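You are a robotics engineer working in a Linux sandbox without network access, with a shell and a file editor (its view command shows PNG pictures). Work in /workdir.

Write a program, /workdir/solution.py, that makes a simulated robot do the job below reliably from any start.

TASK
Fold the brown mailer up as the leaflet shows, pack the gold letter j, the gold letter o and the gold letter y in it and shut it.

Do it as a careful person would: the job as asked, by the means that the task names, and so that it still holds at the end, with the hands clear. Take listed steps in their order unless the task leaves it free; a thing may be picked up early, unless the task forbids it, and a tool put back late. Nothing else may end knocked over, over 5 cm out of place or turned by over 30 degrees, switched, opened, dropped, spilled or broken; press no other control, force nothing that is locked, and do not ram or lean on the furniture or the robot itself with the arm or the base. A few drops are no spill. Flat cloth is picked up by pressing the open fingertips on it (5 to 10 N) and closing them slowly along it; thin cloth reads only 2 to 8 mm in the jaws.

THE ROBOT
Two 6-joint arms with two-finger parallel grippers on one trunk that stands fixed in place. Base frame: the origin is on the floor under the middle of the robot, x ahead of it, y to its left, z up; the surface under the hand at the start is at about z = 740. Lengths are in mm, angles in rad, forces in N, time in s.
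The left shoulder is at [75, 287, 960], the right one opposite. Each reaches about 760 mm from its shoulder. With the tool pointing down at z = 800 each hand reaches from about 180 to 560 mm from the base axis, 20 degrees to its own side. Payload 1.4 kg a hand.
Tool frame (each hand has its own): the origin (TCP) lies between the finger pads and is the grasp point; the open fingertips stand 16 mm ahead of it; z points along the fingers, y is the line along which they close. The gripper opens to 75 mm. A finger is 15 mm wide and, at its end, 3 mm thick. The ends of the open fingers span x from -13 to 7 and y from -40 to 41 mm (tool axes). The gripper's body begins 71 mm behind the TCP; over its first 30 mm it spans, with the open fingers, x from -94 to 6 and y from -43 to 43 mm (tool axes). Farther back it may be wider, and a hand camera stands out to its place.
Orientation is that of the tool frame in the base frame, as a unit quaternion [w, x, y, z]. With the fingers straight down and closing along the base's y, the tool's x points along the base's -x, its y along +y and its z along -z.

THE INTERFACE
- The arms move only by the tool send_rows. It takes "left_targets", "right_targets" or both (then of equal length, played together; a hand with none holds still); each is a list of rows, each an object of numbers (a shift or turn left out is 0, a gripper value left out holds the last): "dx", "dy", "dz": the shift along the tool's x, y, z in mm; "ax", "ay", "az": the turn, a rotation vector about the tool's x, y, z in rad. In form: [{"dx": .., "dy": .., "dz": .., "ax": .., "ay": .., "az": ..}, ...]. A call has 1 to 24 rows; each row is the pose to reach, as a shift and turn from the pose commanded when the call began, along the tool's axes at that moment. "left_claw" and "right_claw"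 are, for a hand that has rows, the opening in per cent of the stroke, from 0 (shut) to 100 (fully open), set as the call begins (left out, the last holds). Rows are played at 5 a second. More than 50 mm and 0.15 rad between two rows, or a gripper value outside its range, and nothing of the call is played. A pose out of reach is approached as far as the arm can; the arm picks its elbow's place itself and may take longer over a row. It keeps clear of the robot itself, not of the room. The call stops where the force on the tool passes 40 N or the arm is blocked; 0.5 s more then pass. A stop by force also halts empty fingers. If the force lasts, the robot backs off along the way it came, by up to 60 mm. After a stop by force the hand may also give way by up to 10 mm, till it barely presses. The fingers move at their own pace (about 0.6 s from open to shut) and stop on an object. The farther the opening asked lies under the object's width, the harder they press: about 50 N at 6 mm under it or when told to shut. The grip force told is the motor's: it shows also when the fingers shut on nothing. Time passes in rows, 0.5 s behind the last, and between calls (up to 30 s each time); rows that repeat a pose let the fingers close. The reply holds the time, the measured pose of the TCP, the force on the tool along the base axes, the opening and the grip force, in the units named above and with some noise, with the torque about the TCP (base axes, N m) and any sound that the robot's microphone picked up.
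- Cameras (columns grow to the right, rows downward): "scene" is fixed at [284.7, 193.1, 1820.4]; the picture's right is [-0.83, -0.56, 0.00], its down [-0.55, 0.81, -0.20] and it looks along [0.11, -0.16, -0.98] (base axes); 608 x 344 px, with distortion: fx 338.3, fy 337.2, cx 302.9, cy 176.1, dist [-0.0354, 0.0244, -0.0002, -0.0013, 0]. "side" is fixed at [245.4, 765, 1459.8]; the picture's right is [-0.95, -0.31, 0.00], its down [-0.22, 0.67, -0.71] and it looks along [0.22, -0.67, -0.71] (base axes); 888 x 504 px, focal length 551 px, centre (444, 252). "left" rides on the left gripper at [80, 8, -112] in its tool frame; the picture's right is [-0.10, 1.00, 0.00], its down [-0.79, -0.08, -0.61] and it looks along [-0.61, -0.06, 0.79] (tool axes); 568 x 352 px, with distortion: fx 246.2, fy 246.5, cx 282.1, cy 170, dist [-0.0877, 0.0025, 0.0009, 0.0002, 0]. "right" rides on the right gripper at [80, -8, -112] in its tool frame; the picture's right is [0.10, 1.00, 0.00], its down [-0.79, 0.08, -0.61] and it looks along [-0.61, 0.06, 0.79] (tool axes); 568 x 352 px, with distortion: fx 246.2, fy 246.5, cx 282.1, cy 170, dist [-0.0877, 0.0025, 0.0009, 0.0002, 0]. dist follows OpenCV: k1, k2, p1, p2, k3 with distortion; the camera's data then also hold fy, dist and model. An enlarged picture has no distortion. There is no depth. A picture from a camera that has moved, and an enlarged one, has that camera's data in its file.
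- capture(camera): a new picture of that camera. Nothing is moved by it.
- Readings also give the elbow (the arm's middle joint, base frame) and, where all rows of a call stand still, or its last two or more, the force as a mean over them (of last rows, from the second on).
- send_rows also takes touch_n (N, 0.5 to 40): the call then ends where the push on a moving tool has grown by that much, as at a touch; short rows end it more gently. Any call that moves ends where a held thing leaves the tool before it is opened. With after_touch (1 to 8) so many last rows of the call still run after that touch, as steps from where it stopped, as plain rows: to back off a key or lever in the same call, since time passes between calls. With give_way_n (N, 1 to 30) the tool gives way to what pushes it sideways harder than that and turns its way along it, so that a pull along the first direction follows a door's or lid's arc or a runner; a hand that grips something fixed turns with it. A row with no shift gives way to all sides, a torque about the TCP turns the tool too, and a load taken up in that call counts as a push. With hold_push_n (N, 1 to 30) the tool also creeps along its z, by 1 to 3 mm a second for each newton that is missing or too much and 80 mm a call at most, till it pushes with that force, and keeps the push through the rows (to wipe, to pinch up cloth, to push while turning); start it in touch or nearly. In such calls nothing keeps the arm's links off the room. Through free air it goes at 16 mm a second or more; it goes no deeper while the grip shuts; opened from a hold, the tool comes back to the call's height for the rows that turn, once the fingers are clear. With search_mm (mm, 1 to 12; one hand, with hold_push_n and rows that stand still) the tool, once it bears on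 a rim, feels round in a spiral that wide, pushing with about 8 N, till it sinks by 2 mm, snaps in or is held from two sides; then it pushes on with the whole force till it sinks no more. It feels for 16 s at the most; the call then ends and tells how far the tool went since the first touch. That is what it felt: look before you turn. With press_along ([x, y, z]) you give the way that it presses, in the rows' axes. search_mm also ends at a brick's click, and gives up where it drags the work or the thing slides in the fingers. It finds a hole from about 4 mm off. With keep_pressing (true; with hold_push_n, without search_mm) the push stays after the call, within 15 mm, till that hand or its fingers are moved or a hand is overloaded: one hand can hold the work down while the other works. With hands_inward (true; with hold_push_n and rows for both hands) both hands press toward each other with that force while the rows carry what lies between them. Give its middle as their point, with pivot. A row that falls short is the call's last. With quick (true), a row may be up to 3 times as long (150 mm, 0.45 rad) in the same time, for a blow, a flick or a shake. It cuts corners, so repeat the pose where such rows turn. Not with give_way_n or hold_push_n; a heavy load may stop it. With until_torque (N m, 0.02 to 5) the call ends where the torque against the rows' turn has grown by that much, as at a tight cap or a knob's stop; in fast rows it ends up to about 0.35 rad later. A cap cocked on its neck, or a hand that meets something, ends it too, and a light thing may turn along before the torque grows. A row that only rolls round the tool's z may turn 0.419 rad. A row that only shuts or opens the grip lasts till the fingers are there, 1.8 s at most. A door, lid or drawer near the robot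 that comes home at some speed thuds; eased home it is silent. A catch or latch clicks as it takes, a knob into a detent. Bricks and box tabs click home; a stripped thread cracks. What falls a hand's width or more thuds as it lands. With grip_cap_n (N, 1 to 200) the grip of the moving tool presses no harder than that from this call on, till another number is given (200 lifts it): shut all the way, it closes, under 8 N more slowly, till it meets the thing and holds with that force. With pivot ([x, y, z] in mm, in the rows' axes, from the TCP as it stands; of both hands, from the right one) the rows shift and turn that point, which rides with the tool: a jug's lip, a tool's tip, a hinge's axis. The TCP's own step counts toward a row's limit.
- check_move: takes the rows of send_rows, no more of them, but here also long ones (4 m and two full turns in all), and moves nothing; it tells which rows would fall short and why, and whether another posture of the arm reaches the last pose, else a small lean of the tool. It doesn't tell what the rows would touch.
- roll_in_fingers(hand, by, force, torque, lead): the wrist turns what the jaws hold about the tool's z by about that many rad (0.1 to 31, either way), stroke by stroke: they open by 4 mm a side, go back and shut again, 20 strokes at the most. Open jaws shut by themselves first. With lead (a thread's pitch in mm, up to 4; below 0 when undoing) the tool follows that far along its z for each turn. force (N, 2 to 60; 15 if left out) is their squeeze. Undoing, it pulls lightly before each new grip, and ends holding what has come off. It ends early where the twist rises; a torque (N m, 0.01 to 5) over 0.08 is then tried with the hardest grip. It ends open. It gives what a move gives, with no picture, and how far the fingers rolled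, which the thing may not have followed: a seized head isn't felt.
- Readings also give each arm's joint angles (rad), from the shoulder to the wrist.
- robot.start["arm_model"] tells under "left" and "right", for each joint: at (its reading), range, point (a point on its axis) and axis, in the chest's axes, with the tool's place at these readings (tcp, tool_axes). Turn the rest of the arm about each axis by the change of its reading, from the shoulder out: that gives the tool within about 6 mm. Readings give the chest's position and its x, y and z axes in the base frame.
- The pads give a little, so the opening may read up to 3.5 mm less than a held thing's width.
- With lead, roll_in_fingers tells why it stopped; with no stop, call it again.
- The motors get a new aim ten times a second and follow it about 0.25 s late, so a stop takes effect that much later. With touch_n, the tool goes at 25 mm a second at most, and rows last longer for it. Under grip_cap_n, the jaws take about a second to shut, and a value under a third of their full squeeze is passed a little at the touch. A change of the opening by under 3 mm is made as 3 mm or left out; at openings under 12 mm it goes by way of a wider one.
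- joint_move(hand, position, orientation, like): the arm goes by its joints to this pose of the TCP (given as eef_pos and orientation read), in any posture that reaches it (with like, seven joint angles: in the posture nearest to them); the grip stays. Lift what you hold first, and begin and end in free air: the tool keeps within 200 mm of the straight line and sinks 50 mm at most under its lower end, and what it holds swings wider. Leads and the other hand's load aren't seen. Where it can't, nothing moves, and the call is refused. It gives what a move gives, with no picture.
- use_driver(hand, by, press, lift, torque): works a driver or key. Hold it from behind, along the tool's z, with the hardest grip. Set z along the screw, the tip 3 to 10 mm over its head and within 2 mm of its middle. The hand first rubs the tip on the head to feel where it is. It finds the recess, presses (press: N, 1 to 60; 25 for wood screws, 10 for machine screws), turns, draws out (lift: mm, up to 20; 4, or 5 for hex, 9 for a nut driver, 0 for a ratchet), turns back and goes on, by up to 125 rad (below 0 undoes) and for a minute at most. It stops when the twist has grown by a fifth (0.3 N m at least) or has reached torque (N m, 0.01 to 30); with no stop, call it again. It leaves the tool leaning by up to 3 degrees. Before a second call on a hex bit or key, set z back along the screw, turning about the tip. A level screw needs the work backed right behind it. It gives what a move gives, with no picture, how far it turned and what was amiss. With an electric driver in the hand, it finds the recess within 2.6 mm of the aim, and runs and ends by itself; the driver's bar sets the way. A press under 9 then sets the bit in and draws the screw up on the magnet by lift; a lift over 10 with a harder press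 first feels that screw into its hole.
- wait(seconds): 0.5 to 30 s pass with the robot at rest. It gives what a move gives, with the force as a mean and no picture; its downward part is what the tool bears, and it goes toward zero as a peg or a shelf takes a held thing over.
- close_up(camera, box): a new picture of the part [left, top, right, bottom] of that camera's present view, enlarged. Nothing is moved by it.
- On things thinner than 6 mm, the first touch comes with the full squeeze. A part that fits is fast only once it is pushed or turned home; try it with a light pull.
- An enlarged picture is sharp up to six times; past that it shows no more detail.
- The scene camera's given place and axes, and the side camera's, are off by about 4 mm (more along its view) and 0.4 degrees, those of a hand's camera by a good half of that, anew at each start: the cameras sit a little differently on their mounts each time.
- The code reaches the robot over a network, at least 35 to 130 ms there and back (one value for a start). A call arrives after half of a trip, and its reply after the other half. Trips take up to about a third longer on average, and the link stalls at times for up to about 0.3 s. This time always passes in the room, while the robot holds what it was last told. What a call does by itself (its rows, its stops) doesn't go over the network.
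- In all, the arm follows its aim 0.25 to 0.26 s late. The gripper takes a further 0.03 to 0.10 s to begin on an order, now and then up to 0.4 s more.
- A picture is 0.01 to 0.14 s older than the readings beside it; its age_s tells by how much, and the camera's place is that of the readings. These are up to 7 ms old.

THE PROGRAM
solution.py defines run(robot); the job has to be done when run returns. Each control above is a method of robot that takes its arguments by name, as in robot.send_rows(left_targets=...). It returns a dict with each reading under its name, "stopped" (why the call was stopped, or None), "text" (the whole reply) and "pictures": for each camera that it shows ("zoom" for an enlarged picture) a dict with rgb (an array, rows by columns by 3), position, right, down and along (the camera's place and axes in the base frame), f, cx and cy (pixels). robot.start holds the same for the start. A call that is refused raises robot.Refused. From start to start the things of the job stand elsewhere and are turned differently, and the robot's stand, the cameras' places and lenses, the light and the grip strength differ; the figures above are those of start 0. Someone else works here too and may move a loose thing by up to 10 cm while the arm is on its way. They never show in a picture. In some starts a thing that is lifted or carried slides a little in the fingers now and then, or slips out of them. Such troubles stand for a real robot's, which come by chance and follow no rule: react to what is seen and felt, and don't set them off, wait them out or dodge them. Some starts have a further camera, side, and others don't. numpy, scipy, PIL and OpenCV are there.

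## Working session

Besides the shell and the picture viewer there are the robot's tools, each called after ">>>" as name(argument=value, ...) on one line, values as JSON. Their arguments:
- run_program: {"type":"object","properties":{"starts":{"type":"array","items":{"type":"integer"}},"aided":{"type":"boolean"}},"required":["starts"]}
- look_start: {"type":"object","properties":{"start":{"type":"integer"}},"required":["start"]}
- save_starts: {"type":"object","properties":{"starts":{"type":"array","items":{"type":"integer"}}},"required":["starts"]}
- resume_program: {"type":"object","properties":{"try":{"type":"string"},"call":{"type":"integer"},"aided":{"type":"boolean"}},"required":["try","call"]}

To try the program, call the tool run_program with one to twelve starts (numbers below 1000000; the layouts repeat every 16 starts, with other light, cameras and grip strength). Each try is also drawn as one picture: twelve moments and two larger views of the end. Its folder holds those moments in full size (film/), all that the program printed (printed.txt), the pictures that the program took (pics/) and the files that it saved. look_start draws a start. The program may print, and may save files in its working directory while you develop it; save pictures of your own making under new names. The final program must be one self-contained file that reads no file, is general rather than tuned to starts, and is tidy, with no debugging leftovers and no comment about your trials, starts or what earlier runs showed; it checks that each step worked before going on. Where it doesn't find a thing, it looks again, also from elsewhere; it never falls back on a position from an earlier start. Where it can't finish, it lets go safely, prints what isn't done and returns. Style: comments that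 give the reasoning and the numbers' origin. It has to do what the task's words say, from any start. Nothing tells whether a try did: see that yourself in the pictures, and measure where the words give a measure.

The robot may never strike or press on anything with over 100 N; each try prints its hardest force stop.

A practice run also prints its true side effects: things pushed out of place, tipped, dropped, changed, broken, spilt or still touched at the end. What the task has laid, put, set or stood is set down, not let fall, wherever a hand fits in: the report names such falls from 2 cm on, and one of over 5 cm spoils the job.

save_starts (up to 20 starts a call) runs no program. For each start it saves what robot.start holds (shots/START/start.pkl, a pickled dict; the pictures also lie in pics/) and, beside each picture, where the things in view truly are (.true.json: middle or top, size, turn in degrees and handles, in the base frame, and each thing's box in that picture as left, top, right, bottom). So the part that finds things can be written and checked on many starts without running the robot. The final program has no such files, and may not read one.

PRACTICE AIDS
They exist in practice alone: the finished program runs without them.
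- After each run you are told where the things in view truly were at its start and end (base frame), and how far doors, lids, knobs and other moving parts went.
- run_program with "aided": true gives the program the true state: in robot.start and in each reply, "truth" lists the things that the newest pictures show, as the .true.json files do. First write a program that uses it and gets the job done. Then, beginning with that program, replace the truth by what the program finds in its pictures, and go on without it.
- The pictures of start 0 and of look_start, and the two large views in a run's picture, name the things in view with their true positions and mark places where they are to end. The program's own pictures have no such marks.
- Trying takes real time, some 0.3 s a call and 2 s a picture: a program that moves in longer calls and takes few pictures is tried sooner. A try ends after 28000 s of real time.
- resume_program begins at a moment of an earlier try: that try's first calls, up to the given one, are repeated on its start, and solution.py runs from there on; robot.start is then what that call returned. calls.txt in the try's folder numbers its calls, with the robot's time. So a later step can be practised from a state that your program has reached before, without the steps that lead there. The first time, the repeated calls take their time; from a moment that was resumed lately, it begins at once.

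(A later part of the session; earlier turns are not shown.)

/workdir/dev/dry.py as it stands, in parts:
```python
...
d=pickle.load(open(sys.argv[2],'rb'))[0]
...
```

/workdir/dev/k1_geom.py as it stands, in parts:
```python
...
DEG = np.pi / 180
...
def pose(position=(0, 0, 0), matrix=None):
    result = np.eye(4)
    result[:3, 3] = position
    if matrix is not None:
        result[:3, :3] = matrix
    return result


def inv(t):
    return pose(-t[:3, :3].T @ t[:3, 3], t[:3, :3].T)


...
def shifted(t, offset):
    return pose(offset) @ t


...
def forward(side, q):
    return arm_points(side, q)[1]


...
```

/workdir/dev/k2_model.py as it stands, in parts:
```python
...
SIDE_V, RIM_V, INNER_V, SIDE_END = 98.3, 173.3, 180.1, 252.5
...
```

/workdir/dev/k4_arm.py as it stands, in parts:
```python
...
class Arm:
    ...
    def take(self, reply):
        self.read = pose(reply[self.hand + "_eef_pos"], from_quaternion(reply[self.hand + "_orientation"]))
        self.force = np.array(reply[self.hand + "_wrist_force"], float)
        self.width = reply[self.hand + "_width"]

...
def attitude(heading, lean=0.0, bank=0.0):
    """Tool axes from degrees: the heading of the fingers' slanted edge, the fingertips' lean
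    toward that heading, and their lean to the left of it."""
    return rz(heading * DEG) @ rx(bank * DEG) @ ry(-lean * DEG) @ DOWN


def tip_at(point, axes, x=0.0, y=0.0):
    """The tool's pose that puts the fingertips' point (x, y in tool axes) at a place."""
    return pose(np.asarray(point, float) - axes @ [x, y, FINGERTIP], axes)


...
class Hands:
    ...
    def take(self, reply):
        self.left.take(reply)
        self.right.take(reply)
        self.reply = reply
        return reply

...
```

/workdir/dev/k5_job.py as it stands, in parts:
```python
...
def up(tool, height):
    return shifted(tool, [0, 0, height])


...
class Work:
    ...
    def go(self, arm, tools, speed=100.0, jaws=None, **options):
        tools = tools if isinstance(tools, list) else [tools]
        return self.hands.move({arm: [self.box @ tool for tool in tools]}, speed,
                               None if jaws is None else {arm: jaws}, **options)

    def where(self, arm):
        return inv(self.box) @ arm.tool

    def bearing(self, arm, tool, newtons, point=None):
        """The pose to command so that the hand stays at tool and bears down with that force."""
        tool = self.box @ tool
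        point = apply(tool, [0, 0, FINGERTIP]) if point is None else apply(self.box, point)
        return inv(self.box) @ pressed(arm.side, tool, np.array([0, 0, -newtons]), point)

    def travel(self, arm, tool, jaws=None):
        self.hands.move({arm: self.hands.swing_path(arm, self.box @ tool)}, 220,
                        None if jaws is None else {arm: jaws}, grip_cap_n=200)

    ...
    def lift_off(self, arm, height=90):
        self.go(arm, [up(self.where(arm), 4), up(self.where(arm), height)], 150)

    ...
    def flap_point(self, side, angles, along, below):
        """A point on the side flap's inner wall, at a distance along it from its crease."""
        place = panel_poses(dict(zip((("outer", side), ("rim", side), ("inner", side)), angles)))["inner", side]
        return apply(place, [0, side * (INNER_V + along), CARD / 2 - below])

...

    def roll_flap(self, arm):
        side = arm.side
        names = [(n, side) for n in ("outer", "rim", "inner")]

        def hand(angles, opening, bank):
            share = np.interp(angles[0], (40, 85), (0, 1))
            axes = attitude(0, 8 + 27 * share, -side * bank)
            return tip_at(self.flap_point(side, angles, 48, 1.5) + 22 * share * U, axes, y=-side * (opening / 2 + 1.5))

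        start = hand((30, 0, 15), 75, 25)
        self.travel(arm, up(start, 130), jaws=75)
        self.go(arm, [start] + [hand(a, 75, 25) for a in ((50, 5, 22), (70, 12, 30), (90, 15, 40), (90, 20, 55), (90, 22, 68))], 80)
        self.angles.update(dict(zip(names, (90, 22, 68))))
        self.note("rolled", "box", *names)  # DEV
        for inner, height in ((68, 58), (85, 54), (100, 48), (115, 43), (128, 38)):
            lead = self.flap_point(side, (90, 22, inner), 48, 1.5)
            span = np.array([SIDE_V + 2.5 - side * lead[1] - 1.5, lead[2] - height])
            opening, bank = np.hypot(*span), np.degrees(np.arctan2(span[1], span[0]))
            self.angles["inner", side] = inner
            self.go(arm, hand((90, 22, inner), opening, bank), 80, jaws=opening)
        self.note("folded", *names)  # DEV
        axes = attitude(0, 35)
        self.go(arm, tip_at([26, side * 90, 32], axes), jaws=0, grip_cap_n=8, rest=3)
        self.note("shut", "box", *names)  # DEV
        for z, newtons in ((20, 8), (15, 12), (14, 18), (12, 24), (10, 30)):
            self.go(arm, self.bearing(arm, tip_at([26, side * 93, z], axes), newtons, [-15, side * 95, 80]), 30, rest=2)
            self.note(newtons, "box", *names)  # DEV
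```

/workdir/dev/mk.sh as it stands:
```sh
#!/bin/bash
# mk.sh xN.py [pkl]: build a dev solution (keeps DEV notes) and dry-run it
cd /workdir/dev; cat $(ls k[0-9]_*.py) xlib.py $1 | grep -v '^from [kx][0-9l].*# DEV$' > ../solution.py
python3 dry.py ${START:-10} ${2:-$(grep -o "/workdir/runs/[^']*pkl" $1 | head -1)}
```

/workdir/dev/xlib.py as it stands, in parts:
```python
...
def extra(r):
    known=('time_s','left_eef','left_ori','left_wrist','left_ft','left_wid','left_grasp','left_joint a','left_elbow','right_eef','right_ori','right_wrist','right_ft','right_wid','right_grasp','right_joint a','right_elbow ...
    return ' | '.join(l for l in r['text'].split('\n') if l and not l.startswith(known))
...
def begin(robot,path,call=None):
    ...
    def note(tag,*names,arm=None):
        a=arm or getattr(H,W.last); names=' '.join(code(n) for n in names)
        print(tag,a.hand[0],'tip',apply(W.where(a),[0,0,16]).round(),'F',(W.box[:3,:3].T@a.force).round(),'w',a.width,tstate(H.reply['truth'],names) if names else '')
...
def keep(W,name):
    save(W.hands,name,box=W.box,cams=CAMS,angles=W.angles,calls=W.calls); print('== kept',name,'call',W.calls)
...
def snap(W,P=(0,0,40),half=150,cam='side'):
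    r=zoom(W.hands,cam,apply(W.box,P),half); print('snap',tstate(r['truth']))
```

```bash
cd /workdir/dev
python3 - <<'EOF'
s=open('k5_job.py').read()
i=s.index('    def roll_flap')
s=s[:i]+'''    def crease_rim(self, arm, side):
        names = [(n, side) for n in ("outer", "rim", "inner")]
        axes = attitude(side * 75, -3)

        def finger(angles, newtons=0, slant=0):
            spot = self.flap_point(side, angles, 6, 1.5) - 15 * U
            return self.bearing(arm, tip_at(spot, axes, x=7), newtons, spot, -side * np.tan(slant * DEG) * V)

        start = shifted(finger((40, 1, 19)), [0, side * 42, 5])
        self.travel(arm, up(start, 110), jaws=0)
        self.go(arm, [start] + [finger((a, 3, 20)) for a in (55, 70, 80)] + [finger((90, 5, 22), 1, 60)], 80, rest=1)
        self.note("against", "box", *names)  # DEV
        for angles, newtons, slant in (((90, 20, 32), 5, 45), ((90, 40, 33), 9, 28), ((90, 60, 30), 13, 14),
                                       ((90, 80, 10), 18, 7), ((90, 90, 0), 23, 5)):
            self.go(arm, finger(angles, newtons, slant), 30, rest=2)
            self.note(newtons, "box", *names)  # DEV
        self.go(arm, [finger((90, 70, 20), 6, 14), finger((90, 50, 22)), finger((70, 45, 22)), finger((45, 45, 22))], 60)
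        self.go(arm, up(shifted(self.where(arm), [0, side * 30, 0]), 80), 150)
        self.note("creased", "box", *names)  # DEV

    def roll_flap(self, arm, side):
        names = [(n, side) for n in ("outer", "rim", "inner")]

        def hand(angles, opening, bank):
            return tip_at(self.flap_point(side, angles, 48, 1.5) - 18 * U, attitude(0, 12, -side * bank),
                          y=-side * (opening / 2 + 1.5))

        start = shifted(hand((45, 45, 22), 75, 25), [0, side * 30, 0])
        self.travel(arm, up(start, 50), jaws=75)
        self.go(arm, [start] + [hand(a, 75, 25) for a in ((50, 45, 22), (70, 50, 26), (90, 55, 32))], 80)
        self.angles.update(dict(zip(names, (90, 55, 32))))
        self.note("rolled", "box", *names)  # DEV
        for rim, inner, height in ((58, 35, 56), (66, 44, 50), (72, 53, 44), (77, 63, 38), (81, 74, 33)):
            lead = self.flap_point(side, (90, rim, inner), 48, 1.5)
            span = np.array([SIDE_V + 2.5 - side * lead[1] - 1.5, lead[2] - height])
            opening, bank = np.hypot(*span), np.degrees(np.arctan2(span[1], span[0]))
            self.angles.update({("rim", side): rim, ("inner", side): inner})
            self.go(arm, hand((90, rim, inner), opening, bank), 80, jaws=opening)
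            self.note("fold", *names)  # DEV
        for cap in (6, 12, 25):
            self.go(arm, tip_at([-18, side * 93, 24], attitude(0, 12)), jaws=0, grip_cap_n=cap, rest=3)
            self.note("shut", "box", *names)  # DEV
'''
s=s.replace('''    def bearing(self, arm, tool, newtons, point=None):''','''    def bearing(self, arm, tool, newtons, point=None, sideways=(0, 0, 0)):''')
s=s.replace('''np.array([0, 0, -newtons]), point)''','''newtons * self.box[:3, :3] @ (np.array([0, 0, -1]) + sideways), point)''')
open('k5_job.py','w').write(s)
EOF
cat > x13.py <<'EOF'
from xlib import *  # DEV
def run(robot):
    W=begin(robot,'/workdir/runs/026_start10/d.pkl'); L,R=W.left,W.right
    N=[(n,1) for n in('outer','rim','inner')]
    W.stage='crease'; W.crease_rim(L,1); keep(W,'e'); W.angles.update(dict(zip(N,(45,45,22))))
    W.stage='roll'; W.roll_flap(L,1); keep(W,'f')
    W.go(L,W.where(L),20,jaws=30,grip_cap_n=200,rest=3); W.note('open',"box",*N)
    snap(W,(0,95,50),half=100)
EOF
CARD=1 ./mk.sh x13.py; ./mk.sh x13.py
```

```text
!! crease crease_rim 738 l card ('inner', 1) -9 call 1 
!! crease crease_rim 744 l card ('inner', 1) -11 call 7 
!! crease crease_rim 745 l card ('inner', 1) -5 call 8 
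!! roll roll_flap 757 l card ('inner', 1) -6 call 10 
!! roll roll_flap 768 l card ('front ear', 1) -3 call 17 
!! roll roll_flap 768 l card ('back ear', 1) -3 call 17 
!! roll roll_flap 768 l card ('outer', 1) -5 call 17 
!! roll roll_flap 768 l card ('rim', 1) -5 call 17 
!! roll roll_flap 768 l card ('inner', 1) -6 call 18 
dry ok, calls 21
dry ok, calls 21
```

>>> resume_program(try="runs/026_start10", call=220, aided=true)

```text
start 10: the program ran to its end; ended at 487 s after 21 calls; force stops 0; side effects: joy box right front ear is still touched; joy box right back ear is still touched; joy box left inner is still touched; picture: runs/028_start10/film.png
truly, at the start (base frame, mm): brown mailer middle [358.0, 60.0, 741.0], turned -82.0 degrees; gold letter j middle [638.0, -323.0, 757.0], turned -109.0 degrees; brown mailer inside top [362.0, 60.0, 743.0], turned -82.0 degrees; gold letter o middle [554.0, -295.0, 757.0], turned -109.0 degrees; gold letter y middle [471.0, -267.0, 757.0], turned -109.0 degrees; brown mailer front wall middle [260.0, 46.0, 741.0], turned to 0.0 degrees (shut 90.0, open 0.0); brown mailer right front ear middle [278.0, -75.0, 741.0], turned to 0.0 degrees (shut 90.0, open 0.0); brown mailer right outer wall middle [376.0, -75.0, 741.0], turned to 0.0 degrees (shut 90.0, open 0.0); brown mailer left front ear middle [245.0, 168.0, 741.0], turned to -0.0 degrees (shut 90.0, open 0.0); brown mailer right wall top middle [382.0, -116.0, 741.0], turned to 0.0 degrees (shut 90.0, open 0.0); brown mailer left outer wall middle [340.0, 194.0, 741.0], turned to 0.0 degrees (shut 90.0, open 0.0); brown mailer back wall middle [456.0, 73.0, 741.0], turned to -0.0 degrees (shut 90.0, open 0.0); brown mailer right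 back ear middle [471.0, -49.0, 741.0], turned to 0.0 degrees (shut 90.0, open 0.0); brown mailer right inner wall middle [387.0, -156.0, 741.0], turned to 0.0 degrees (shut 90.0, open 0.0); brown mailer left wall top middle [335.0, 235.0, 741.0], turned to 0.0 degrees (shut 90.0, open 0.0); brown mailer left back ear middle [439.0, 194.0, 741.0], turned to 0.0 degrees (shut 90.0, open 0.0)
truly, at the end (base frame, mm): brown mailer middle [412.0, 103.0, 741.0], turned -67.0 degrees; gold letter j middle [638.0, -323.0, 757.0], turned -109.0 degrees; brown mailer inside top [416.0, 104.0, 743.0], turned -67.0 degrees; gold letter o middle [554.0, -295.0, 757.0], turned -109.0 degrees; gold letter y middle [471.0, -267.0, 757.0], turned -109.0 degrees; brown mailer left wall top middle [345.0, 262.0, 767.0], turned to 12.8 degrees (shut 90.0, open 0.0); brown mailer left inner wall middle [341.0, 273.0, 805.0], turned to 44.5 degrees (shut 90.0, open 0.0); brown mailer left outer wall middle [360.0, 226.0, 753.0], turned to 18.5 degrees (shut 90.0, open 0.0); brown mailer left front ear middle [316.0, 166.0, 787.0], turned to 88.9 degrees (shut 90.0, open 0.0); brown mailer back wall middle [495.0, 138.0, 767.0], turned to 42.5 degrees (shut 90.0, open 0.0); brown mailer front wall middle [333.0, 69.0, 770.0], turned to 49.0 degrees (shut 90.0, open 0.0); brown mailer right back ear middle [512.0, 46.0, 786.0], turned to 98.4 degrees (shut 90.0, open 0.0); brown mailer left back ear middle [439.0, 218.0, 786.0], turned to 89.0 degrees (shut 90.0, open 0.0); brown mailer right front ear middle [387.0, -4.0, 787.0], turned to 102.6 degrees (shut 90.0, open 0.0); brown mailer lid middle [561.0, 166.0, 832.0], turned to -1.3 degrees (shut 90.0, open 0.0); brown mailer right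 outer wall middle [465.0, -21.0, 751.0], turned to 15.0 degrees (shut 90.0, open 0.0)
truly, parts that move: brown mailer front wall turns from 90 (shut) to 0 (open) degrees: 0 at the start, 0 to 92.2 on the way, 49 at the end; brown mailer right front ear turns from 90 (shut) to 0 (open) degrees: 0 at the start, 0 to 125.3 on the way, 102.6 at the end; brown mailer right outer wall turns from 90 (shut) to 0 (open) degrees: 0 at the start, 0 to 46.9 on the way, 15 at the end; brown mailer left front ear turns from 90 (shut) to 0 (open) degrees: -0 at the start, -0 to 90.1 on the way, 88.9 at the end; brown mailer right wall top turns from 90 (shut) to 0 (open) degrees: 0 at the start, -0.6 to 11 on the way, 0.7 at the end; brown mailer left outer wall turns from 90 (shut) to 0 (open) degrees: 0 at the start, 0 to 101.1 on the way, 18.5 at the end; brown mailer back wall turns from 90 (shut) to 0 (open) degrees: -0 at the start, -0.3 to 92.2 on the way, 42.5 at the end; brown mailer right back ear turns from 90 (shut) to 0 (open) degrees: 0 at the start, 0 to 117.8 on the way, 98.4 at the end
against l tip [-19. 104.  90.] F [-3.  2.  0.] w 0.0 box[377, 182, 741] y24 t0 Li=19 Lo=90 Lt=2
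5 l tip [-21. 103.  85.] F [-1.  4.  1.] w 0.0 box[377, 182, 742] y24 t0 Li=20 Lo=90 Lt=6
9 l tip [-21. 103.  83.] F [0. 7. 9.] w 0.0 box[377, 182, 741] y24 t0 Li=20 Lo=90 Lt=6
13 l tip [-21. 103.  83.] F [-1.  5. 16.] w 0.0 box[377, 182, 741] y24 t0 Li=20 Lo=90 Lt=6
18 l tip [-21. 104.  82.] F [-0.  7. 22.] w 0.0 box[377, 182, 741] y24 t0 Li=20 Lo=90 Lt=6
23 l tip [-24. 106.  79.] F [ 1.  5. 26.] w 0.0 box[377, 182, 741] y24 t0 Li=20 Lo=90 Lt=6
creased l tip [-22. 190. 143.] F [-2. -1. -2.] w 0.0 box[377, 182, 741] y24 t0 Li=19 Lt=1
== kept e call 229
rolled l tip [-18. 119.  66.] F [-0. 13. 14.] w 75.1 box[377, 182, 741] y24 t0 Li=35 Lo=42 Lt=10
fold l tip [-21. 112.  62.] F [-0. 12. 11.] w 59.6 Li=37 Lo=41 Lt=11
fold l tip [-21. 115.  54.] F [ 2. 11.  9.] w 55.5 Lt=15 Li=44 Lo=38
fold l tip [-23. 118.  46.] F [-0.  9.  7.] w 49.2 Lt=16 Li=53 Lo=33
fold l tip [-24. 122.  39.] F [-0.  8.  6.] w 40.7 Lt=16 Li=62 Lo=28
fold l tip [-26. 126.  34.] F [1. 9. 5.] w 30.3 Lt=16 Li=68 Lo=24
  * 237 left_mean force: [-5.46, 7.36, 5.5] | right_mean force: [1.33, -1.87, 14.93] | the left forearm leant on something, up to 12 N | stops so far: 1 | stopped in ro
shut l tip [-27. 135.  31.] F [-1.  1.  1.] w 25.9 box[389, 156, 741] y26 t0 Li=62 Lo=21 Lt=10
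shut l tip [-19.  90.  27.] F [2. 0. 1.] w 3.3 box[411, 105, 741] y23 t0 Li=50 Lo=15 Lt=27
shut l tip [-19.  90.  27.] F [-1.  1.  2.] w 3.3 box[411, 105, 741] y23 t0 Li=49 Lo=15 Lt=27
== kept f call 239
open l tip [-19.  86.  27.] F [0. 0. 0.] w 30.3 box[412, 103, 741] y23 t0 Li=44 Lo=18 Lt=13
snap box[412, 103, 741] y23 t0 B=42 F=49 Lbe=89 Lfe=89 Li=44 Lid=-1 Lo=18 Lt=13 Rbe=98 Rfe=103 Ro=15
```

```bash
cd /workdir/dev
python3 - <<'EOF'
s=open('k5_job.py').read()
i=s.index('    def crease_rim')
s=s[:i]+'''    def roll_flap(self, arm, side):
        names = [(n, side) for n in ("outer", "rim", "inner")]

        def hand(angles, along, opening, bank, down=0.0, inward=0.0):
            spot = self.flap_point(side, angles, along, 1.5) - 12 * U
            tool = tip_at(spot, attitude(0, 8, -side * bank), y=-side * (opening / 2 + 1.5))
            return self.bearing(arm, tool, 1, spot, [0, -side * inward, 1 - down])

        start = shifted(hand((38, 1, 19), 22, 36, 28), [0, side * 22, 0])
        self.travel(arm, up(start, 100), jaws=36)
        self.go(arm, [start] + [hand((a, 2, 21), 22, 36, 28) for a in (55, 72, 86)], 80)
        for angles in ((90, 12, 34), (90, 25, 41), (90, 40, 42), (90, 55, 42)):
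            total = (angles[1] + angles[2]) * DEG
            self.go(arm, hand(angles, 21, 36, 28, 6.5 * np.sin(total), 6.5 * np.cos(total)), 50)
            self.note("roll", "box", *names)  # DEV
        for rim, inner, along, bank in ((70, 43, 21, 24), (88, 44, 23, 16), (92, 60, 26, 8), (90, 76, 30, 3)):
            lead = self.flap_point(side, (90, rim, inner), along, 1.5)
            opening = (SIDE_V + 1 - side * lead[1]) / np.cos(bank * DEG)
            self.angles.update(dict(zip(names, (90, rim, inner))))
            self.go(arm, hand((90, rim, inner), along, opening, bank, 10), 50, jaws=opening, rest=1)
            self.note("fold", *names)  # DEV
        for cap in (12, 25):
            self.go(arm, self.bearing(arm, tip_at([-12, side * 95, 40], attitude(0, 8)), 10), jaws=0, grip_cap_n=cap, rest=3)
            self.note("shut", "box", *names)  # DEV
'''
open('k5_job.py','w').write(s)
EOF
cat > x13.py <<'EOF'
from xlib import *  # DEV
def run(robot):
    W=begin(robot,'/workdir/runs/026_start10/d.pkl'); L,R=W.left,W.right
    N=[(n,1) for n in('outer','rim','inner')]
    W.stage='roll'; W.roll_flap(L,1); keep(W,'e')
    W.go(L,W.where(L),20,jaws=50,grip_cap_n=200,rest=3); W.note('open',"box",*N)
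    snap(W,(0,95,50),half=100)
EOF
./mk.sh x13.py
```

```text
dry ok, calls 14
```

>>> resume_program(try="runs/026_start10", call=220, aided=true)

```text
start 10: the program ran to its end; ended at 469 s after 14 calls; force stops 0; side effects: joy box left inner is still touched; joy box right front ear is still touched; joy box flap is still touched; joy box right back ear is still touched; picture: runs/029_start10/film.png
truly, at the start (base frame, mm): brown mailer middle [358.0, 60.0, 741.0], turned -82.0 degrees; gold letter j middle [638.0, -323.0, 757.0], turned -109.0 degrees; brown mailer inside top [362.0, 60.0, 743.0], turned -82.0 degrees; gold letter o middle [554.0, -295.0, 757.0], turned -109.0 degrees; gold letter y middle [471.0, -267.0, 757.0], turned -109.0 degrees; brown mailer front wall middle [260.0, 46.0, 741.0], turned to 0.0 degrees (shut 90.0, open 0.0); brown mailer right front ear middle [278.0, -75.0, 741.0], turned to 0.0 degrees (shut 90.0, open 0.0); brown mailer right outer wall middle [376.0, -75.0, 741.0], turned to 0.0 degrees (shut 90.0, open 0.0); brown mailer left front ear middle [245.0, 168.0, 741.0], turned to -0.0 degrees (shut 90.0, open 0.0); brown mailer right wall top middle [382.0, -116.0, 741.0], turned to 0.0 degrees (shut 90.0, open 0.0); brown mailer left outer wall middle [340.0, 194.0, 741.0], turned to 0.0 degrees (shut 90.0, open 0.0); brown mailer back wall middle [456.0, 73.0, 741.0], turned to -0.0 degrees (shut 90.0, open 0.0); brown mailer right back ear middle [471.0, -49.0, 741.0], turned to 0.0 degrees (shut 90.0, open 0.0); brown mailer right inner wall middle [387.0, -156.0, 741.0], turned to 0.0 degrees (shut 90.0, open 0.0); brown mailer left wall top middle [335.0, 235.0, 741.0], turned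 to 0.0 degrees (shut 90.0, open 0.0); brown mailer left back ear middle [439.0, 194.0, 741.0], turned to 0.0 degrees (shut 90.0, open 0.0)
truly, at the end (base frame, mm): brown mailer middle [377.0, 181.0, 741.0], turned -67.0 degrees; gold letter j middle [638.0, -323.0, 757.0], turned -109.0 degrees; brown mailer inside top [381.0, 183.0, 743.0], turned -67.0 degrees; gold letter o middle [554.0, -295.0, 757.0], turned -109.0 degrees; gold letter y middle [471.0, -267.0, 757.0], turned -109.0 degrees; brown mailer left front ear middle [309.0, 256.0, 778.0], turned to 89.4 degrees (shut 90.0, open 0.0); brown mailer left wall top middle [339.0, 271.0, 817.0], turned to 82.1 degrees (shut 90.0, open 0.0); brown mailer left inner wall middle [350.0, 244.0, 791.0], turned to 55.9 degrees (shut 90.0, open 0.0); brown mailer left outer wall middle [338.0, 273.0, 779.0], turned to 87.7 degrees (shut 90.0, open 0.0); brown mailer right back ear middle [448.0, 110.0, 780.0], turned to 93.0 degrees (shut 90.0, open 0.0); brown mailer left back ear middle [374.0, 283.0, 780.0], turned to 89.4 degrees (shut 90.0, open 0.0); brown mailer right front ear middle [384.0, 81.0, 778.0], turned to 91.1 degrees (shut 90.0, open 0.0); brown mailer right outer wall middle [430.0, 57.0, 752.0], turned to 15.7 degrees (shut 90.0, open 0.0); brown mailer right lid wing middle [494.0, 106.0, 875.0], turned to -1.2 degrees (shut 90.0, open 0.0); brown mailer front wall middle [321.0, 157.0, 779.0], turned to 90.2 degrees (shut 90.0, open 0.0); brown mailer back wall middle [437.0, 206.0, 779.0], turned to 85.8 degrees (shut 90.0, open 0.0)
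truly, parts that move: brown mailer front wall turns from 90 (shut) to 0 (open) degrees: 0 at the start, 0 to 90.2 on the way, 90.2 at the end; brown mailer right front ear turns from 90 (shut) to 0 (open) degrees: 0 at the start, 0 to 91.7 on the way, 91.1 at the end; brown mailer right outer wall turns from 90 (shut) to 0 (open) degrees: 0 at the start, 0 to 15.7 on the way, 15.7 at the end; brown mailer left front ear turns from 90 (shut) to 0 (open) degrees: -0 at the start, -0 to 90 on the way, 89.4 at the end; brown mailer right wall top turns from 90 (shut) to 0 (open) degrees: 0 at the start, 0 to 0.8 on the way, 0.8 at the end; brown mailer left outer wall turns from 90 (shut) to 0 (open) degrees: 0 at the start, 0 to 90.3 on the way, 87.7 at the end; brown mailer back wall turns from 90 (shut) to 0 (open) degrees: -0 at the start, -0 to 91.6 on the way, 85.8 at the end; brown mailer right back ear turns from 90 (shut) to 0 (open) degrees: 0 at the start, 0 to 93.3 on the way, 93 at the end
roll l tip [ -5. 105.  94.] F [-1.  8.  6.] w 35.9 box[378, 182, 741] y23 t0 Li=25 Lo=90 Lt=6
roll l tip [  4. 104.  90.] F [-1.  9. 10.] w 36.3 box[379, 182, 741] y23 t0 Li=30 Lo=90 Lt=8
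roll l tip [ 12. 104.  86.] F [ 0.  9. 13.] w 36.3 box[379, 182, 741] y22 t0 Li=34 Lo=90 Lt=11
roll l tip [ 17. 102.  83.] F [-2.  9. 18.] w 36.3 box[379, 182, 741] y22 t0 Li=40 Lo=90 Lt=18
fold l tip [ 2. 91. 63.] F [ 2. -1.  4.] w 30.3 Lt=86 Li=39 Lo=87
fold l tip [-8. 89. 54.] F [ 0. -2.  2.] w 26.6 Lt=98 Li=44 Lo=89
fold l tip [-14.  90.  46.] F [ 1. -1.  2.] w 21.5 Lt=98 Li=61 Lo=89
fold l tip [-13.  91.  46.] F [0. 1. 9.] w 17.4 Lt=94 Li=70 Lo=89
shut l tip [-13.  91.  46.] F [-0.  2. 14.] w 17.8 box[377, 181, 741] y23 t0 Li=70 Lo=89 Lt=94
shut l tip [-13.  91.  46.] F [-0.  2. 15.] w 17.4 box[377, 181, 741] y23 t0 Li=70 Lo=89 Lt=94
== kept e call 232
open l tip [-17.  86.  45.] F [ 1. -1.  0.] w 49.6 box[377, 181, 741] y23 t0 Li=56 Lo=88 Lt=82
snap box[377, 181, 741] y23 t0 B=86 F=90 Lbe=89 Lfe=89 Li=56 Lo=88 Lt=82 Rbe=93 Rfe=91 Ro=16 Rw=-1
```

```bash
cd /workdir/dev; python3 - <<'EOF'
s=open('k5_job.py').read()
i=s.index('    def roll_flap')
s=s[:i]+'''    def roll_flap(self, arm, side):
        names = [(n, side) for n in ("outer", "rim", "inner")]

        def hand(angles, along, opening, bank, down=0.0, inward=0.0):
            spot = self.flap_point(side, angles, along, 1.5) - 22 * U
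            tool = tip_at(spot, attitude(0, 16, -side * bank), y=-side * (opening / 2 + 1.5))
            return self.bearing(arm, tool, 1, spot, [0, -side * inward, 1 - down])

        start = shifted(hand((38, 1, 19), 19, 34, 26), [0, side * 22, 0])
        self.travel(arm, up(start, 100), jaws=34)
        self.go(arm, [start] + [hand((a, 2, 21), 19, 34, 26) for a in (55, 72, 86)], 80)
        for angles, newtons in (((90, 8, 28), 3), ((90, 15, 35), 6), ((90, 25, 41), 8), ((90, 40, 42), 8), ((90, 55, 42), 8)):
            total = (angles[1] + angles[2]) * DEG
            self.angles.update(dict(zip(names, angles)))
            self.go(arm, hand(angles, 18, 34, 26, newtons * np.sin(total), newtons * np.cos(total)), 50, rest=2)
            self.note("roll", *names)  # DEV
        for rim, inner, along, bank, down in ((70, 43, 19, 24, 8), (88, 44, 22, 16, 8), (85, 55, 40, 8, 1), (80, 72, 62, 0, 0)):
            lead = self.flap_point(side, (90, rim, inner), along, 1.5)
            opening = (SIDE_V + 1 - side * lead[1]) / np.cos(bank * DEG)
            self.angles.update(dict(zip(names, (90, rim, inner))))
            self.go(arm, hand((90, rim, inner), along, opening, bank, down), 50, jaws=opening, rest=1)
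            self.note("fold", *names)  # DEV
        for cap in (12, 25, 50):
            self.go(arm, tip_at([-22, side * 95, 15], attitude(0, 16)), jaws=0, grip_cap_n=cap, rest=3)
            self.note("shut", "box", *names)  # DEV
'''
open('k5_job.py','w').write(s)
EOF
CARD=1 ./mk.sh x13.py;  ./mk.sh x13.py; grep -n "self.go(arm, \[start\]" ../solution.py
```

```text
738:        self.go(arm, [start] + [hand((a, 2, 21), 19, 34, 26) for a in (55, 72, 86)], 80)!! roll roll_flap 738 l card ('inner', 1) -8 call 1 
!! roll roll_flap 751 l card ('front ear', 1) -1 call 12 
!! roll roll_flap 751 l card ('back ear', 1) -1 call 12 
!! roll roll_flap 751 l card ('outer', 1) -3 call 12 
!! roll roll_flap 751 l card ('rim', 1) -3 call 13 
!! roll roll_flap 751 l card ('inner', 1) -9 call 13 
dry ok, calls 16
dry ok, calls 16
```

>>> resume_program(try="runs/026_start10", call=220, aided=true)

```text
start 10: the program ran to its end; ended at 473 s after 16 calls; force stops 0; side effects: joy box right front ear is still touched; joy box right back ear is still touched; picture: runs/030_start10/film.png
truly, at the start (base frame, mm): brown mailer middle [358.0, 60.0, 741.0], turned -82.0 degrees; gold letter j middle [638.0, -323.0, 757.0], turned -109.0 degrees; brown mailer inside top [362.0, 60.0, 743.0], turned -82.0 degrees; gold letter o middle [554.0, -295.0, 757.0], turned -109.0 degrees; gold letter y middle [471.0, -267.0, 757.0], turned -109.0 degrees; brown mailer front wall middle [260.0, 46.0, 741.0], turned to 0.0 degrees (shut 90.0, open 0.0); brown mailer right front ear middle [278.0, -75.0, 741.0], turned to 0.0 degrees (shut 90.0, open 0.0); brown mailer right outer wall middle [376.0, -75.0, 741.0], turned to 0.0 degrees (shut 90.0, open 0.0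); brown mailer left front ear middle [245.0, 168.0, 741.0], turned to -0.0 degrees (shut 90.0, open 0.0); brown mailer right wall top middle [382.0, -116.0, 741.0], turned to 0.0 degrees (shut 90.0, open 0.0); brown mailer left outer wall middle [340.0, 194.0, 741.0], turned to 0.0 degrees (shut 90.0, open 0.0); brown mailer back wall middle [456.0, 73.0, 741.0], turned to -0.0 degrees (shut 90.0, open 0.0); brown mailer right back ear middle [471.0, -49.0, 741.0], turned to 0.0 degrees (shut 90.0, open 0.0); brown mailer right inner wall middle [387.0, -156.0, 741.0], turned to 0.0 degrees (shut 90.0, open 0.0); brown mailer left wall top middle [335.0, 235.0, 741.0], turned to 0.0 degrees (shut 90.0, open 0.0); brown mailer left back ear middle [439.0, 194.0, 741.0], turned to 0.0 degrees (shut 90.0, open 0.0)
truly, at the end (base frame, mm): brown mailer middle [377.0, 182.0, 741.0], turned -66.0 degrees; gold letter j middle [638.0, -323.0, 757.0], turned -109.0 degrees; brown mailer inside top [381.0, 184.0, 743.0], turned -66.0 degrees; gold letter o middle [554.0, -295.0, 757.0], turned -109.0 degrees; gold letter y middle [471.0, -267.0, 757.0], turned -109.0 degrees; brown mailer left front ear middle [308.0, 256.0, 778.0], turned to 89.6 degrees (shut 90.0, open 0.0); brown mailer left outer wall middle [338.0, 272.0, 779.0], turned to 89.9 degrees (shut 90.0, open 0.0); brown mailer left inner wall middle [341.0, 266.0, 782.0], turned to 109.2 degrees (shut 90.0, open 0.0); brown mailer left wall top middle [339.0, 269.0, 818.0], turned to 69.4 degrees (shut 90.0, open 0.0); brown mailer right back ear middle [445.0, 109.0, 777.0], turned to 90.7 degrees (shut 90.0, open 0.0); brown mailer right front ear middle [384.0, 82.0, 778.0], turned to 92.0 degrees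 (shut 90.0, open 0.0); brown mailer left back ear middle [369.0, 282.0, 777.0], turned to 89.6 degrees (shut 90.0, open 0.0); brown mailer right lid wing middle [479.0, 101.0, 876.0], turned to -1.3 degrees (shut 90.0, open 0.0); brown mailer right outer wall middle [431.0, 59.0, 752.0], turned to 15.6 degrees (shut 90.0, open 0.0); brown mailer front wall middle [321.0, 157.0, 779.0], turned to 90.1 degrees (shut 90.0, open 0.0); brown mailer back wall middle [433.0, 206.0, 779.0], turned to 91.0 degrees (shut 90.0, open 0.0)
truly, parts that move: brown mailer front wall turns from 90 (shut) to 0 (open) degrees: 0 at the start, 0 to 90.1 on the way, 90.1 at the end; brown mailer right front ear turns from 90 (shut) to 0 (open) degrees: 0 at the start, 0 to 92 on the way, 92 at the end; brown mailer right outer wall turns from 90 (shut) to 0 (open) degrees: 0 at the start, 0 to 15.6 on the way, 15.6 at the end; brown mailer left front ear turns from 90 (shut) to 0 (open) degrees: -0 at the start, -0 to 90 on the way, 89.6 at the end; brown mailer right wall top turns from 90 (shut) to 0 (open) degrees: 0 at the start, 0 to 0.8 on the way, 0.8 at the end; brown mailer left outer wall turns from 90 (shut) to 0 (open) degrees: 0 at the start, 0 to 90.3 on the way, 89.9 at the end; brown mailer back wall turns from 90 (shut) to 0 (open) degrees: -0 at the start, -0 to 91.6 on the way, 91 at the end; brown mailer right back ear turns from 90 (shut) to 0 (open) degrees: 0 at the start, 0 to 90.7 on the way, 90.7 at the end
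roll l tip [-28. 108.  90.] F [-1.  2.  1.] w 34.0 Lt=7 Li=28 Lo=90
roll l tip [-29. 104.  87.] F [0. 4. 4.] w 34.0 Lt=13 Li=38 Lo=90
roll l tip [-29. 100.  82.] F [1. 3. 6.] w 34.4 Lt=26 Li=43 Lo=90
roll l tip [-28.  97.  75.] F [0. 1. 5.] w 34.4 Lt=52 Li=42 Lo=90
roll l tip [-28.  97.  69.] F [1. 1. 7.] w 34.4 Lt=67 Li=47 Lo=90
fold l tip [-30.  92.  61.] F [2. 0. 4.] w 27.8 Lt=91 Li=40 Lo=89
fold l tip [-31.  91.  55.] F [ 0. -1.  3.] w 27.8 Lt=97 Li=44 Lo=89
fold l tip [-29.  84.  46.] F [-1.  1.  2.] w 34.8 Lt=97 Li=43 Lo=89
fold l tip [-25.  81.  27.] F [-1.  1.  2.] w 37.7 Li=54 Lo=89 Lt=98
shut l tip [-23.  87.  19.] F [ 0. -2.  4.] w 27.0 box[377, 182, 741] y24 t0 Li=66 Lo=89 Lt=96
shut l tip [-23.  87.  19.] F [-0.  1.  4.] w 25.9 box[377, 182, 741] y24 t0 Li=70 Lo=89 Lt=94
shut l tip [-24.  94.  20.] F [-0.  1.  4.] w 8.5 box[377, 182, 741] y24 t0 Li=110 Lo=90 Lt=70
== kept e call 234
open l tip [-28.  94.  18.] F [ 1.  0. -1.] w 50.3 box[377, 182, 741] y24 t0 Li=109 Lo=90 Lt=69
snap box[377, 182, 741] y24 t0 B=91 F=90 Lbe=90 Lfe=90 Li=109 Lo=90 Lt=69 Rbe=91 Rfe=92 Ro=16 Rw=-1
```

```bash
cd /workdir; ls runs/030_start10/pics; tail -3 runs/030_start10/calls.txt; ls runs/030_start10
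```

```text
270_scene.json
270_scene.png
286_zoom.json
286_zoom.png
234 471.4 s send_rows
235 472.9 s send_rows
236 473.0 s close_up
calls.txt
e.pkl
film
film.png
pics
printed.txt
solution.py
```

View /workdir/runs/030_start10/pics/286_zoom.png

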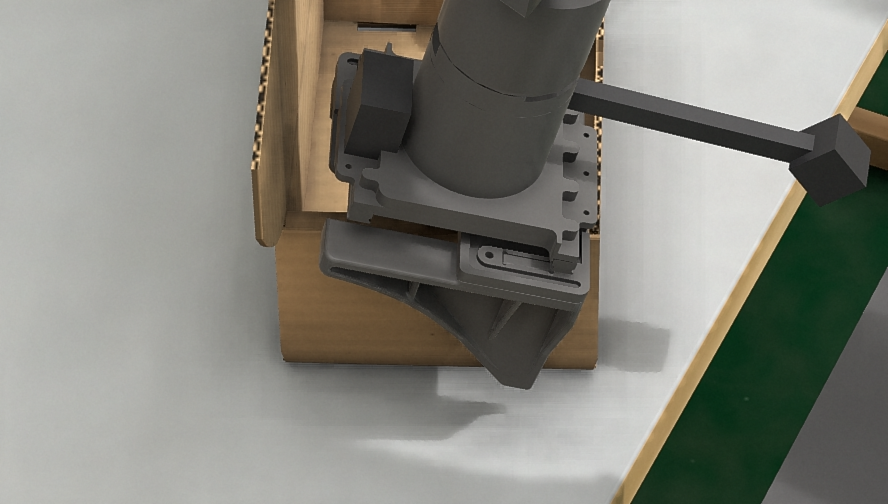

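```bash
cd /workdir/dev
cat > x14.py <<'EOF'
from xlib import *  # DEV
def run(robot):
    W=begin(robot,'/workdir/runs/030_start10/e.pkl',236); L,R=W.left,W.right
    N=[(n,1) for n in('outer','rim','inner')]
    L.take(robot.start); L.command=L.read.copy() if 0 else L.command
    W.hands.take(robot.wait(seconds=.5))
    import copy
    L.command=pose([0,0,0]) if 0 else L.command
    W.go(L,up(W.where(L),90),80,jaws=30); W.note('up',"box",*N)
    ax=attitude(60,0)
    W.travel(L,tip_at([-22,94,100],ax),jaws=0)
    W.go(L,tip_at([-22,94,84],ax),50)
    for n in (4,8,13,18,24):
        W.go(L,W.bearing(L,tip_at([-22,94,79],ax),n),30,rest=2); W.note(n,*N); print(extra(W.hands.reply)[-150:])
    W.go(L,tip_at([-22,94,120],ax),80); W.note('off',"box",*N)
    W.go(R,W.where(R),30); W.lift_off(R,60); W.note('R off',"box",'front','back',*N)
    snap(W,half=130); keep(W,'f')
EOF
cat > x14.py <<'EOF'
from xlib import *  # DEV
def run(robot):
    W=begin(robot,'/workdir/runs/030_start10/e.pkl'); L,R=W.left,W.right
    N=[(n,1) for n in('outer','rim','inner')]
    W.go(L,W.where(L),20,jaws=30,grip_cap_n=200,rest=1); W.note('open',"box",*N)
    W.go(L,up(W.where(L),90),80); W.note('up',"box",*N)
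    ax=attitude(60,0)
    W.travel(L,tip_at([-22,94,100],ax),jaws=0)
    W.go(L,tip_at([-22,94,84],ax),50)
    for n in (4,8,13,18,24):
        W.go(L,W.bearing(L,tip_at([-22,94,79],ax),n),30,rest=2); W.note(n,*N); print(extra(W.hands.reply)[-110:])
    W.go(L,tip_at([-22,94,120],ax),80); W.note('off',"box",*N)
    W.go(R,W.where(R),30); W.lift_off(R,60); W.note('R off',"box",'front','back',*N)
    snap(W,half=130); keep(W,'f')
EOF
CARD=1 ./mk.sh x14.py;  ./mk.sh x14.py
```

```text
!!  run l card ('inner', 1) -4 call 0 
!!  run l card ('wing', 1) -2 call 5 
!!  run r card ('outer', -1) -12 call 10 
!!  run r card ('rim', -1) -12 call 10 
!!  run r card ('inner', -1) -9 call 10 
!!  lift_off 555 r card ('outer', -1) -12 call 11 
!!  lift_off 555 r card ('rim', -1) -13 call 11 
!!  lift_off 555 r card ('inner', -1) -12 call 11 
dry ok, calls 13
dry ok, calls 13
```

```bash
cd /workdir/dev; sed -i 's/attitude(60,0)/attitude(78,0)/; s/\[-22,94/[-26,94/g' x14.py; CARD=1 ./mk.sh x14.py 2>&1 | grep -v " r card";  ./mk.sh x14.py
```

```text
!!  run l card ('inner', 1) -4 call 0 
dry ok, calls 13dry ok, calls 13
```

>>> resume_program(try="runs/030_start10", call=234, aided=true)

```text
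start 10: the program ran to its end; ended at 493 s after 13 calls; force stops 0; side effects: none; picture: runs/031_start10/film.png
truly, at the start (base frame, mm): brown mailer middle [358.0, 60.0, 741.0], turned -82.0 degrees; gold letter j middle [638.0, -323.0, 757.0], turned -109.0 degrees; brown mailer inside top [362.0, 60.0, 743.0], turned -82.0 degrees; gold letter o middle [554.0, -295.0, 757.0], turned -109.0 degrees; gold letter y middle [471.0, -267.0, 757.0], turned -109.0 degrees; brown mailer front wall middle [260.0, 46.0, 741.0], turned to 0.0 degrees (shut 90.0, open 0.0); brown mailer right front ear middle [278.0, -75.0, 741.0], turned to 0.0 degrees (shut 90.0, open 0.0); brown mailer right outer wall middle [376.0, -75.0, 741.0], turned to 0.0 degrees (shut 90.0, open 0.0); brown mailer left front ear middle [245.0, 168.0, 741.0], turned to -0.0 degrees (shut 90.0, open 0.0); brown mailer right wall top middle [382.0, -116.0, 741.0], turned to 0.0 degrees (shut 90.0, open 0.0); brown mailer left outer wall middle [340.0, 194.0, 741.0], turned to 0.0 degrees (shut 90.0, open 0.0); brown mailer back wall middle [456.0, 73.0, 741.0], turned to -0.0 degrees (shut 90.0, open 0.0); brown mailer right back ear middle [471.0, -49.0, 741.0], turned to 0.0 degrees (shut 90.0, open 0.0); brown mailer right inner wall middle [387.0, -156.0, 741.0], turned to 0.0 degrees (shut 90.0, open 0.0); brown mailer left wall top middle [335.0, 235.0, 741.0], turned to 0.0 degrees (shut 90.0, open 0.0); brown mailer left back ear middle [439.0, 194.0, 741.0], turned to 0.0 degrees (shut 90.0, open 0.0)
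truly, at the end (base frame, mm): brown mailer middle [376.0, 182.0, 741.0], turned -66.0 degrees; gold letter j middle [638.0, -323.0, 757.0], turned -109.0 degrees; brown mailer inside top [380.0, 184.0, 743.0], turned -66.0 degrees; gold letter o middle [554.0, -295.0, 757.0], turned -109.0 degrees; gold letter y middle [471.0, -267.0, 757.0], turned -109.0 degrees; brown mailer left inner wall middle [331.0, 287.0, 820.0], turned to 58.4 degrees (shut 90.0, open 0.0); brown mailer left front ear middle [281.0, 247.0, 787.0], turned to 85.7 degrees (shut 90.0, open 0.0); brown mailer left wall top middle [317.0, 318.0, 801.0], turned to 48.0 degrees (shut 90.0, open 0.0); brown mailer left outer wall middle [327.0, 296.0, 770.0], turned to 48.1 degrees (shut 90.0, open 0.0); brown mailer right front ear middle [358.0, 71.0, 787.0], turned to 90.1 degrees (shut 90.0, open 0.0); brown mailer right back ear middle [477.0, 122.0, 787.0], turned to 89.5 degrees (shut 90.0, open 0.0); brown mailer left back ear middle [401.0, 297.0, 787.0], turned to 89.3 degrees (shut 90.0, open 0.0); brown mailer right outer wall middle [430.0, 59.0, 752.0], turned to 15.9 degrees (shut 90.0, open 0.0); brown mailer front wall middle [299.0, 149.0, 771.0], turned to 52.9 degrees (shut 90.0, open 0.0); brown mailer right wall top middle [446.0, 23.0, 763.0], turned to 0.7 degrees (shut 90.0, open 0.0); brown mailer back wall middle [458.0, 218.0, 768.0], turned to 43.7 degrees (shut 90.0, open 0.0)
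truly, parts that move: brown mailer front wall turns from 90 (shut) to 0 (open) degrees: 0 at the start, 0 to 90.1 on the way, 52.9 at the end; brown mailer right front ear turns from 90 (shut) to 0 (open) degrees: 0 at the start, 0 to 92.1 on the way, 90.1 at the end; brown mailer right outer wall turns from 90 (shut) to 0 (open) degrees: 0 at the start, 0 to 15.9 on the way, 15.9 at the end; brown mailer left front ear turns from 90 (shut) to 0 (open) degrees: -0 at the start, -0 to 90 on the way, 85.7 at the end; brown mailer right wall top turns from 90 (shut) to 0 (open) degrees: 0 at the start, 0 to 0.8 on the way, 0.7 at the end; brown mailer left outer wall turns from 90 (shut) to 0 (open) degrees: 0 at the start, 0 to 90.3 on the way, 48.1 at the end; brown mailer back wall turns from 90 (shut) to 0 (open) degrees: -0 at the start, -0 to 91.6 on the way, 43.7 at the end; brown mailer right back ear turns from 90 (shut) to 0 (open) degrees: 0 at the start, 0 to 90.8 on the way, 89.5 at the end
open l tip [-27.  94.  19.] F [ 0.  0. -1.] w 29.6 box[377, 182, 741] y24 t0 Li=109 Lo=90 Lt=69
up l tip [-31.  95. 107.] F [-1.  0. -1.] w 29.6 box[377, 182, 741] y24 t0 Li=109 Lo=90 Lt=69
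4 l tip [-32.  96.  81.] F [0. 1. 4.] w 0.0 Lt=70 Li=109 Lo=90
left_mean force: [-1.36, -0.07, 4.88] | right_mean force: [-0.16, -0.81, 14.41]
8 l tip [-32.  96.  80.] F [ 0.  0. 10.] w 0.0 Lt=70 Li=109 Lo=90
left_mean force: [0.8, 0.67, 9.56] | right_mean force: [-0.02, -0.53, 14.58]
13 l tip [-33.  96.  80.] F [-0.  1. 15.] w 0.0 Lt=70 Li=109 Lo=90
left_mean force: [-0.59, 0.92, 14.92] | right_mean force: [0.13, -0.07, 14.13]
18 l tip [-33.  97.  80.] F [-1.  1. 19.] w 0.0 Lt=70 Li=109 Lo=90
left_mean force: [-0.61, 1.25, 19.03] | right_mean force: [0.33, -0.24, 14.17]
24 l tip [-35.  98.  78.] F [ 1.  0. 24.] w 0.0 Lt=70 Li=109 Lo=90
left_mean force: [0.11, 0.69, 23.69] | right_mean force: [0.12, -0.15, 14.55]
off l tip [-31.  96. 118.] F [ 1. -1.  0.] w 0.0 box[377, 182, 741] y24 t0 Li=109 Lo=90 Lt=70
R off r tip [  1. -64. 135.] F [-2. -0. -0.] w 65.9 box[376, 182, 741] y24 t0 B=44 F=53 Li=58 Lo=48 Lt=48
snap box[376, 182, 741] y24 t0 B=44 F=53 Lbe=89 Lfe=86 Li=58 Lo=48 Lt=48 Rbe=90 Rfe=90 Ro=16 Rt=1
== kept f call 247
```

```bash
cd /workdir/dev; cat >> xlib.py <<'EOF'
def tab(W,side):
    n='left' if side>0 else 'right'
    T={t['name'].replace('brown mailer ',''):t.get('now') for t in W.hands.reply['truth'] or []}
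    a=[T.get(n+k) for k in(' outer wall',' wall top',' inner wall')]
    if None in a: return str(a)
    p=W.flap_point(side,a,75.6,0); return '%s tab v%.1f z%.1f g%.0f w%.1f'%(a,abs(p[1]),p[2],W.hands.reply[W.last+'_grasp_force'],getattr(W.hands,W.last).width)
EOF
cat > x14.py <<'EOF'
from xlib import *  # DEV
def run(robot):
    W=begin(robot,'/workdir/runs/030_start10/e.pkl'); L,R=W.left,W.right
    N=[(n,1) for n in('outer','rim','inner')]
    T=inv(W.box)@L.aim
    for cap in (50,30,20,12,8,5,3):
        W.go(L,T,jaws=0,grip_cap_n=cap,rest=3); print(cap,tab(W,1))
    W.go(L,T,jaws=0,grip_cap_n=8,rest=2)
    for n in (8,16):
        W.go(L,W.bearing(L,up(T,-2),n),30,rest=2); print('down',n,tab(W,1)); W.note('')
    W.go(L,W.where(L),20,jaws=30,grip_cap_n=200,rest=1); print('open',tab(W,1))
    W.go(L,up(W.where(L),90),80)
    ax=attitude(78,0)
    W.travel(L,tip_at([-22,92,100],ax),jaws=0)
    W.go(L,tip_at([-22,92,84],ax),50)
    for n in (5,12,22):
        W.go(L,W.bearing(L,tip_at([-22,92,78],ax),n),30,rest=2); print('top',n,tab(W,1))
    W.go(L,tip_at([-22,94,120],ax),80); print('off',tab(W,1)); keep(W,'f')
    W.go(R,W.where(R),30); W.lift_off(R,60); W.note('R off',"box",'front','back',*N)
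    snap(W,half=130); keep(W,'g')
EOF
./mk.sh x14.py
```

```text
dry ok, calls 21
```

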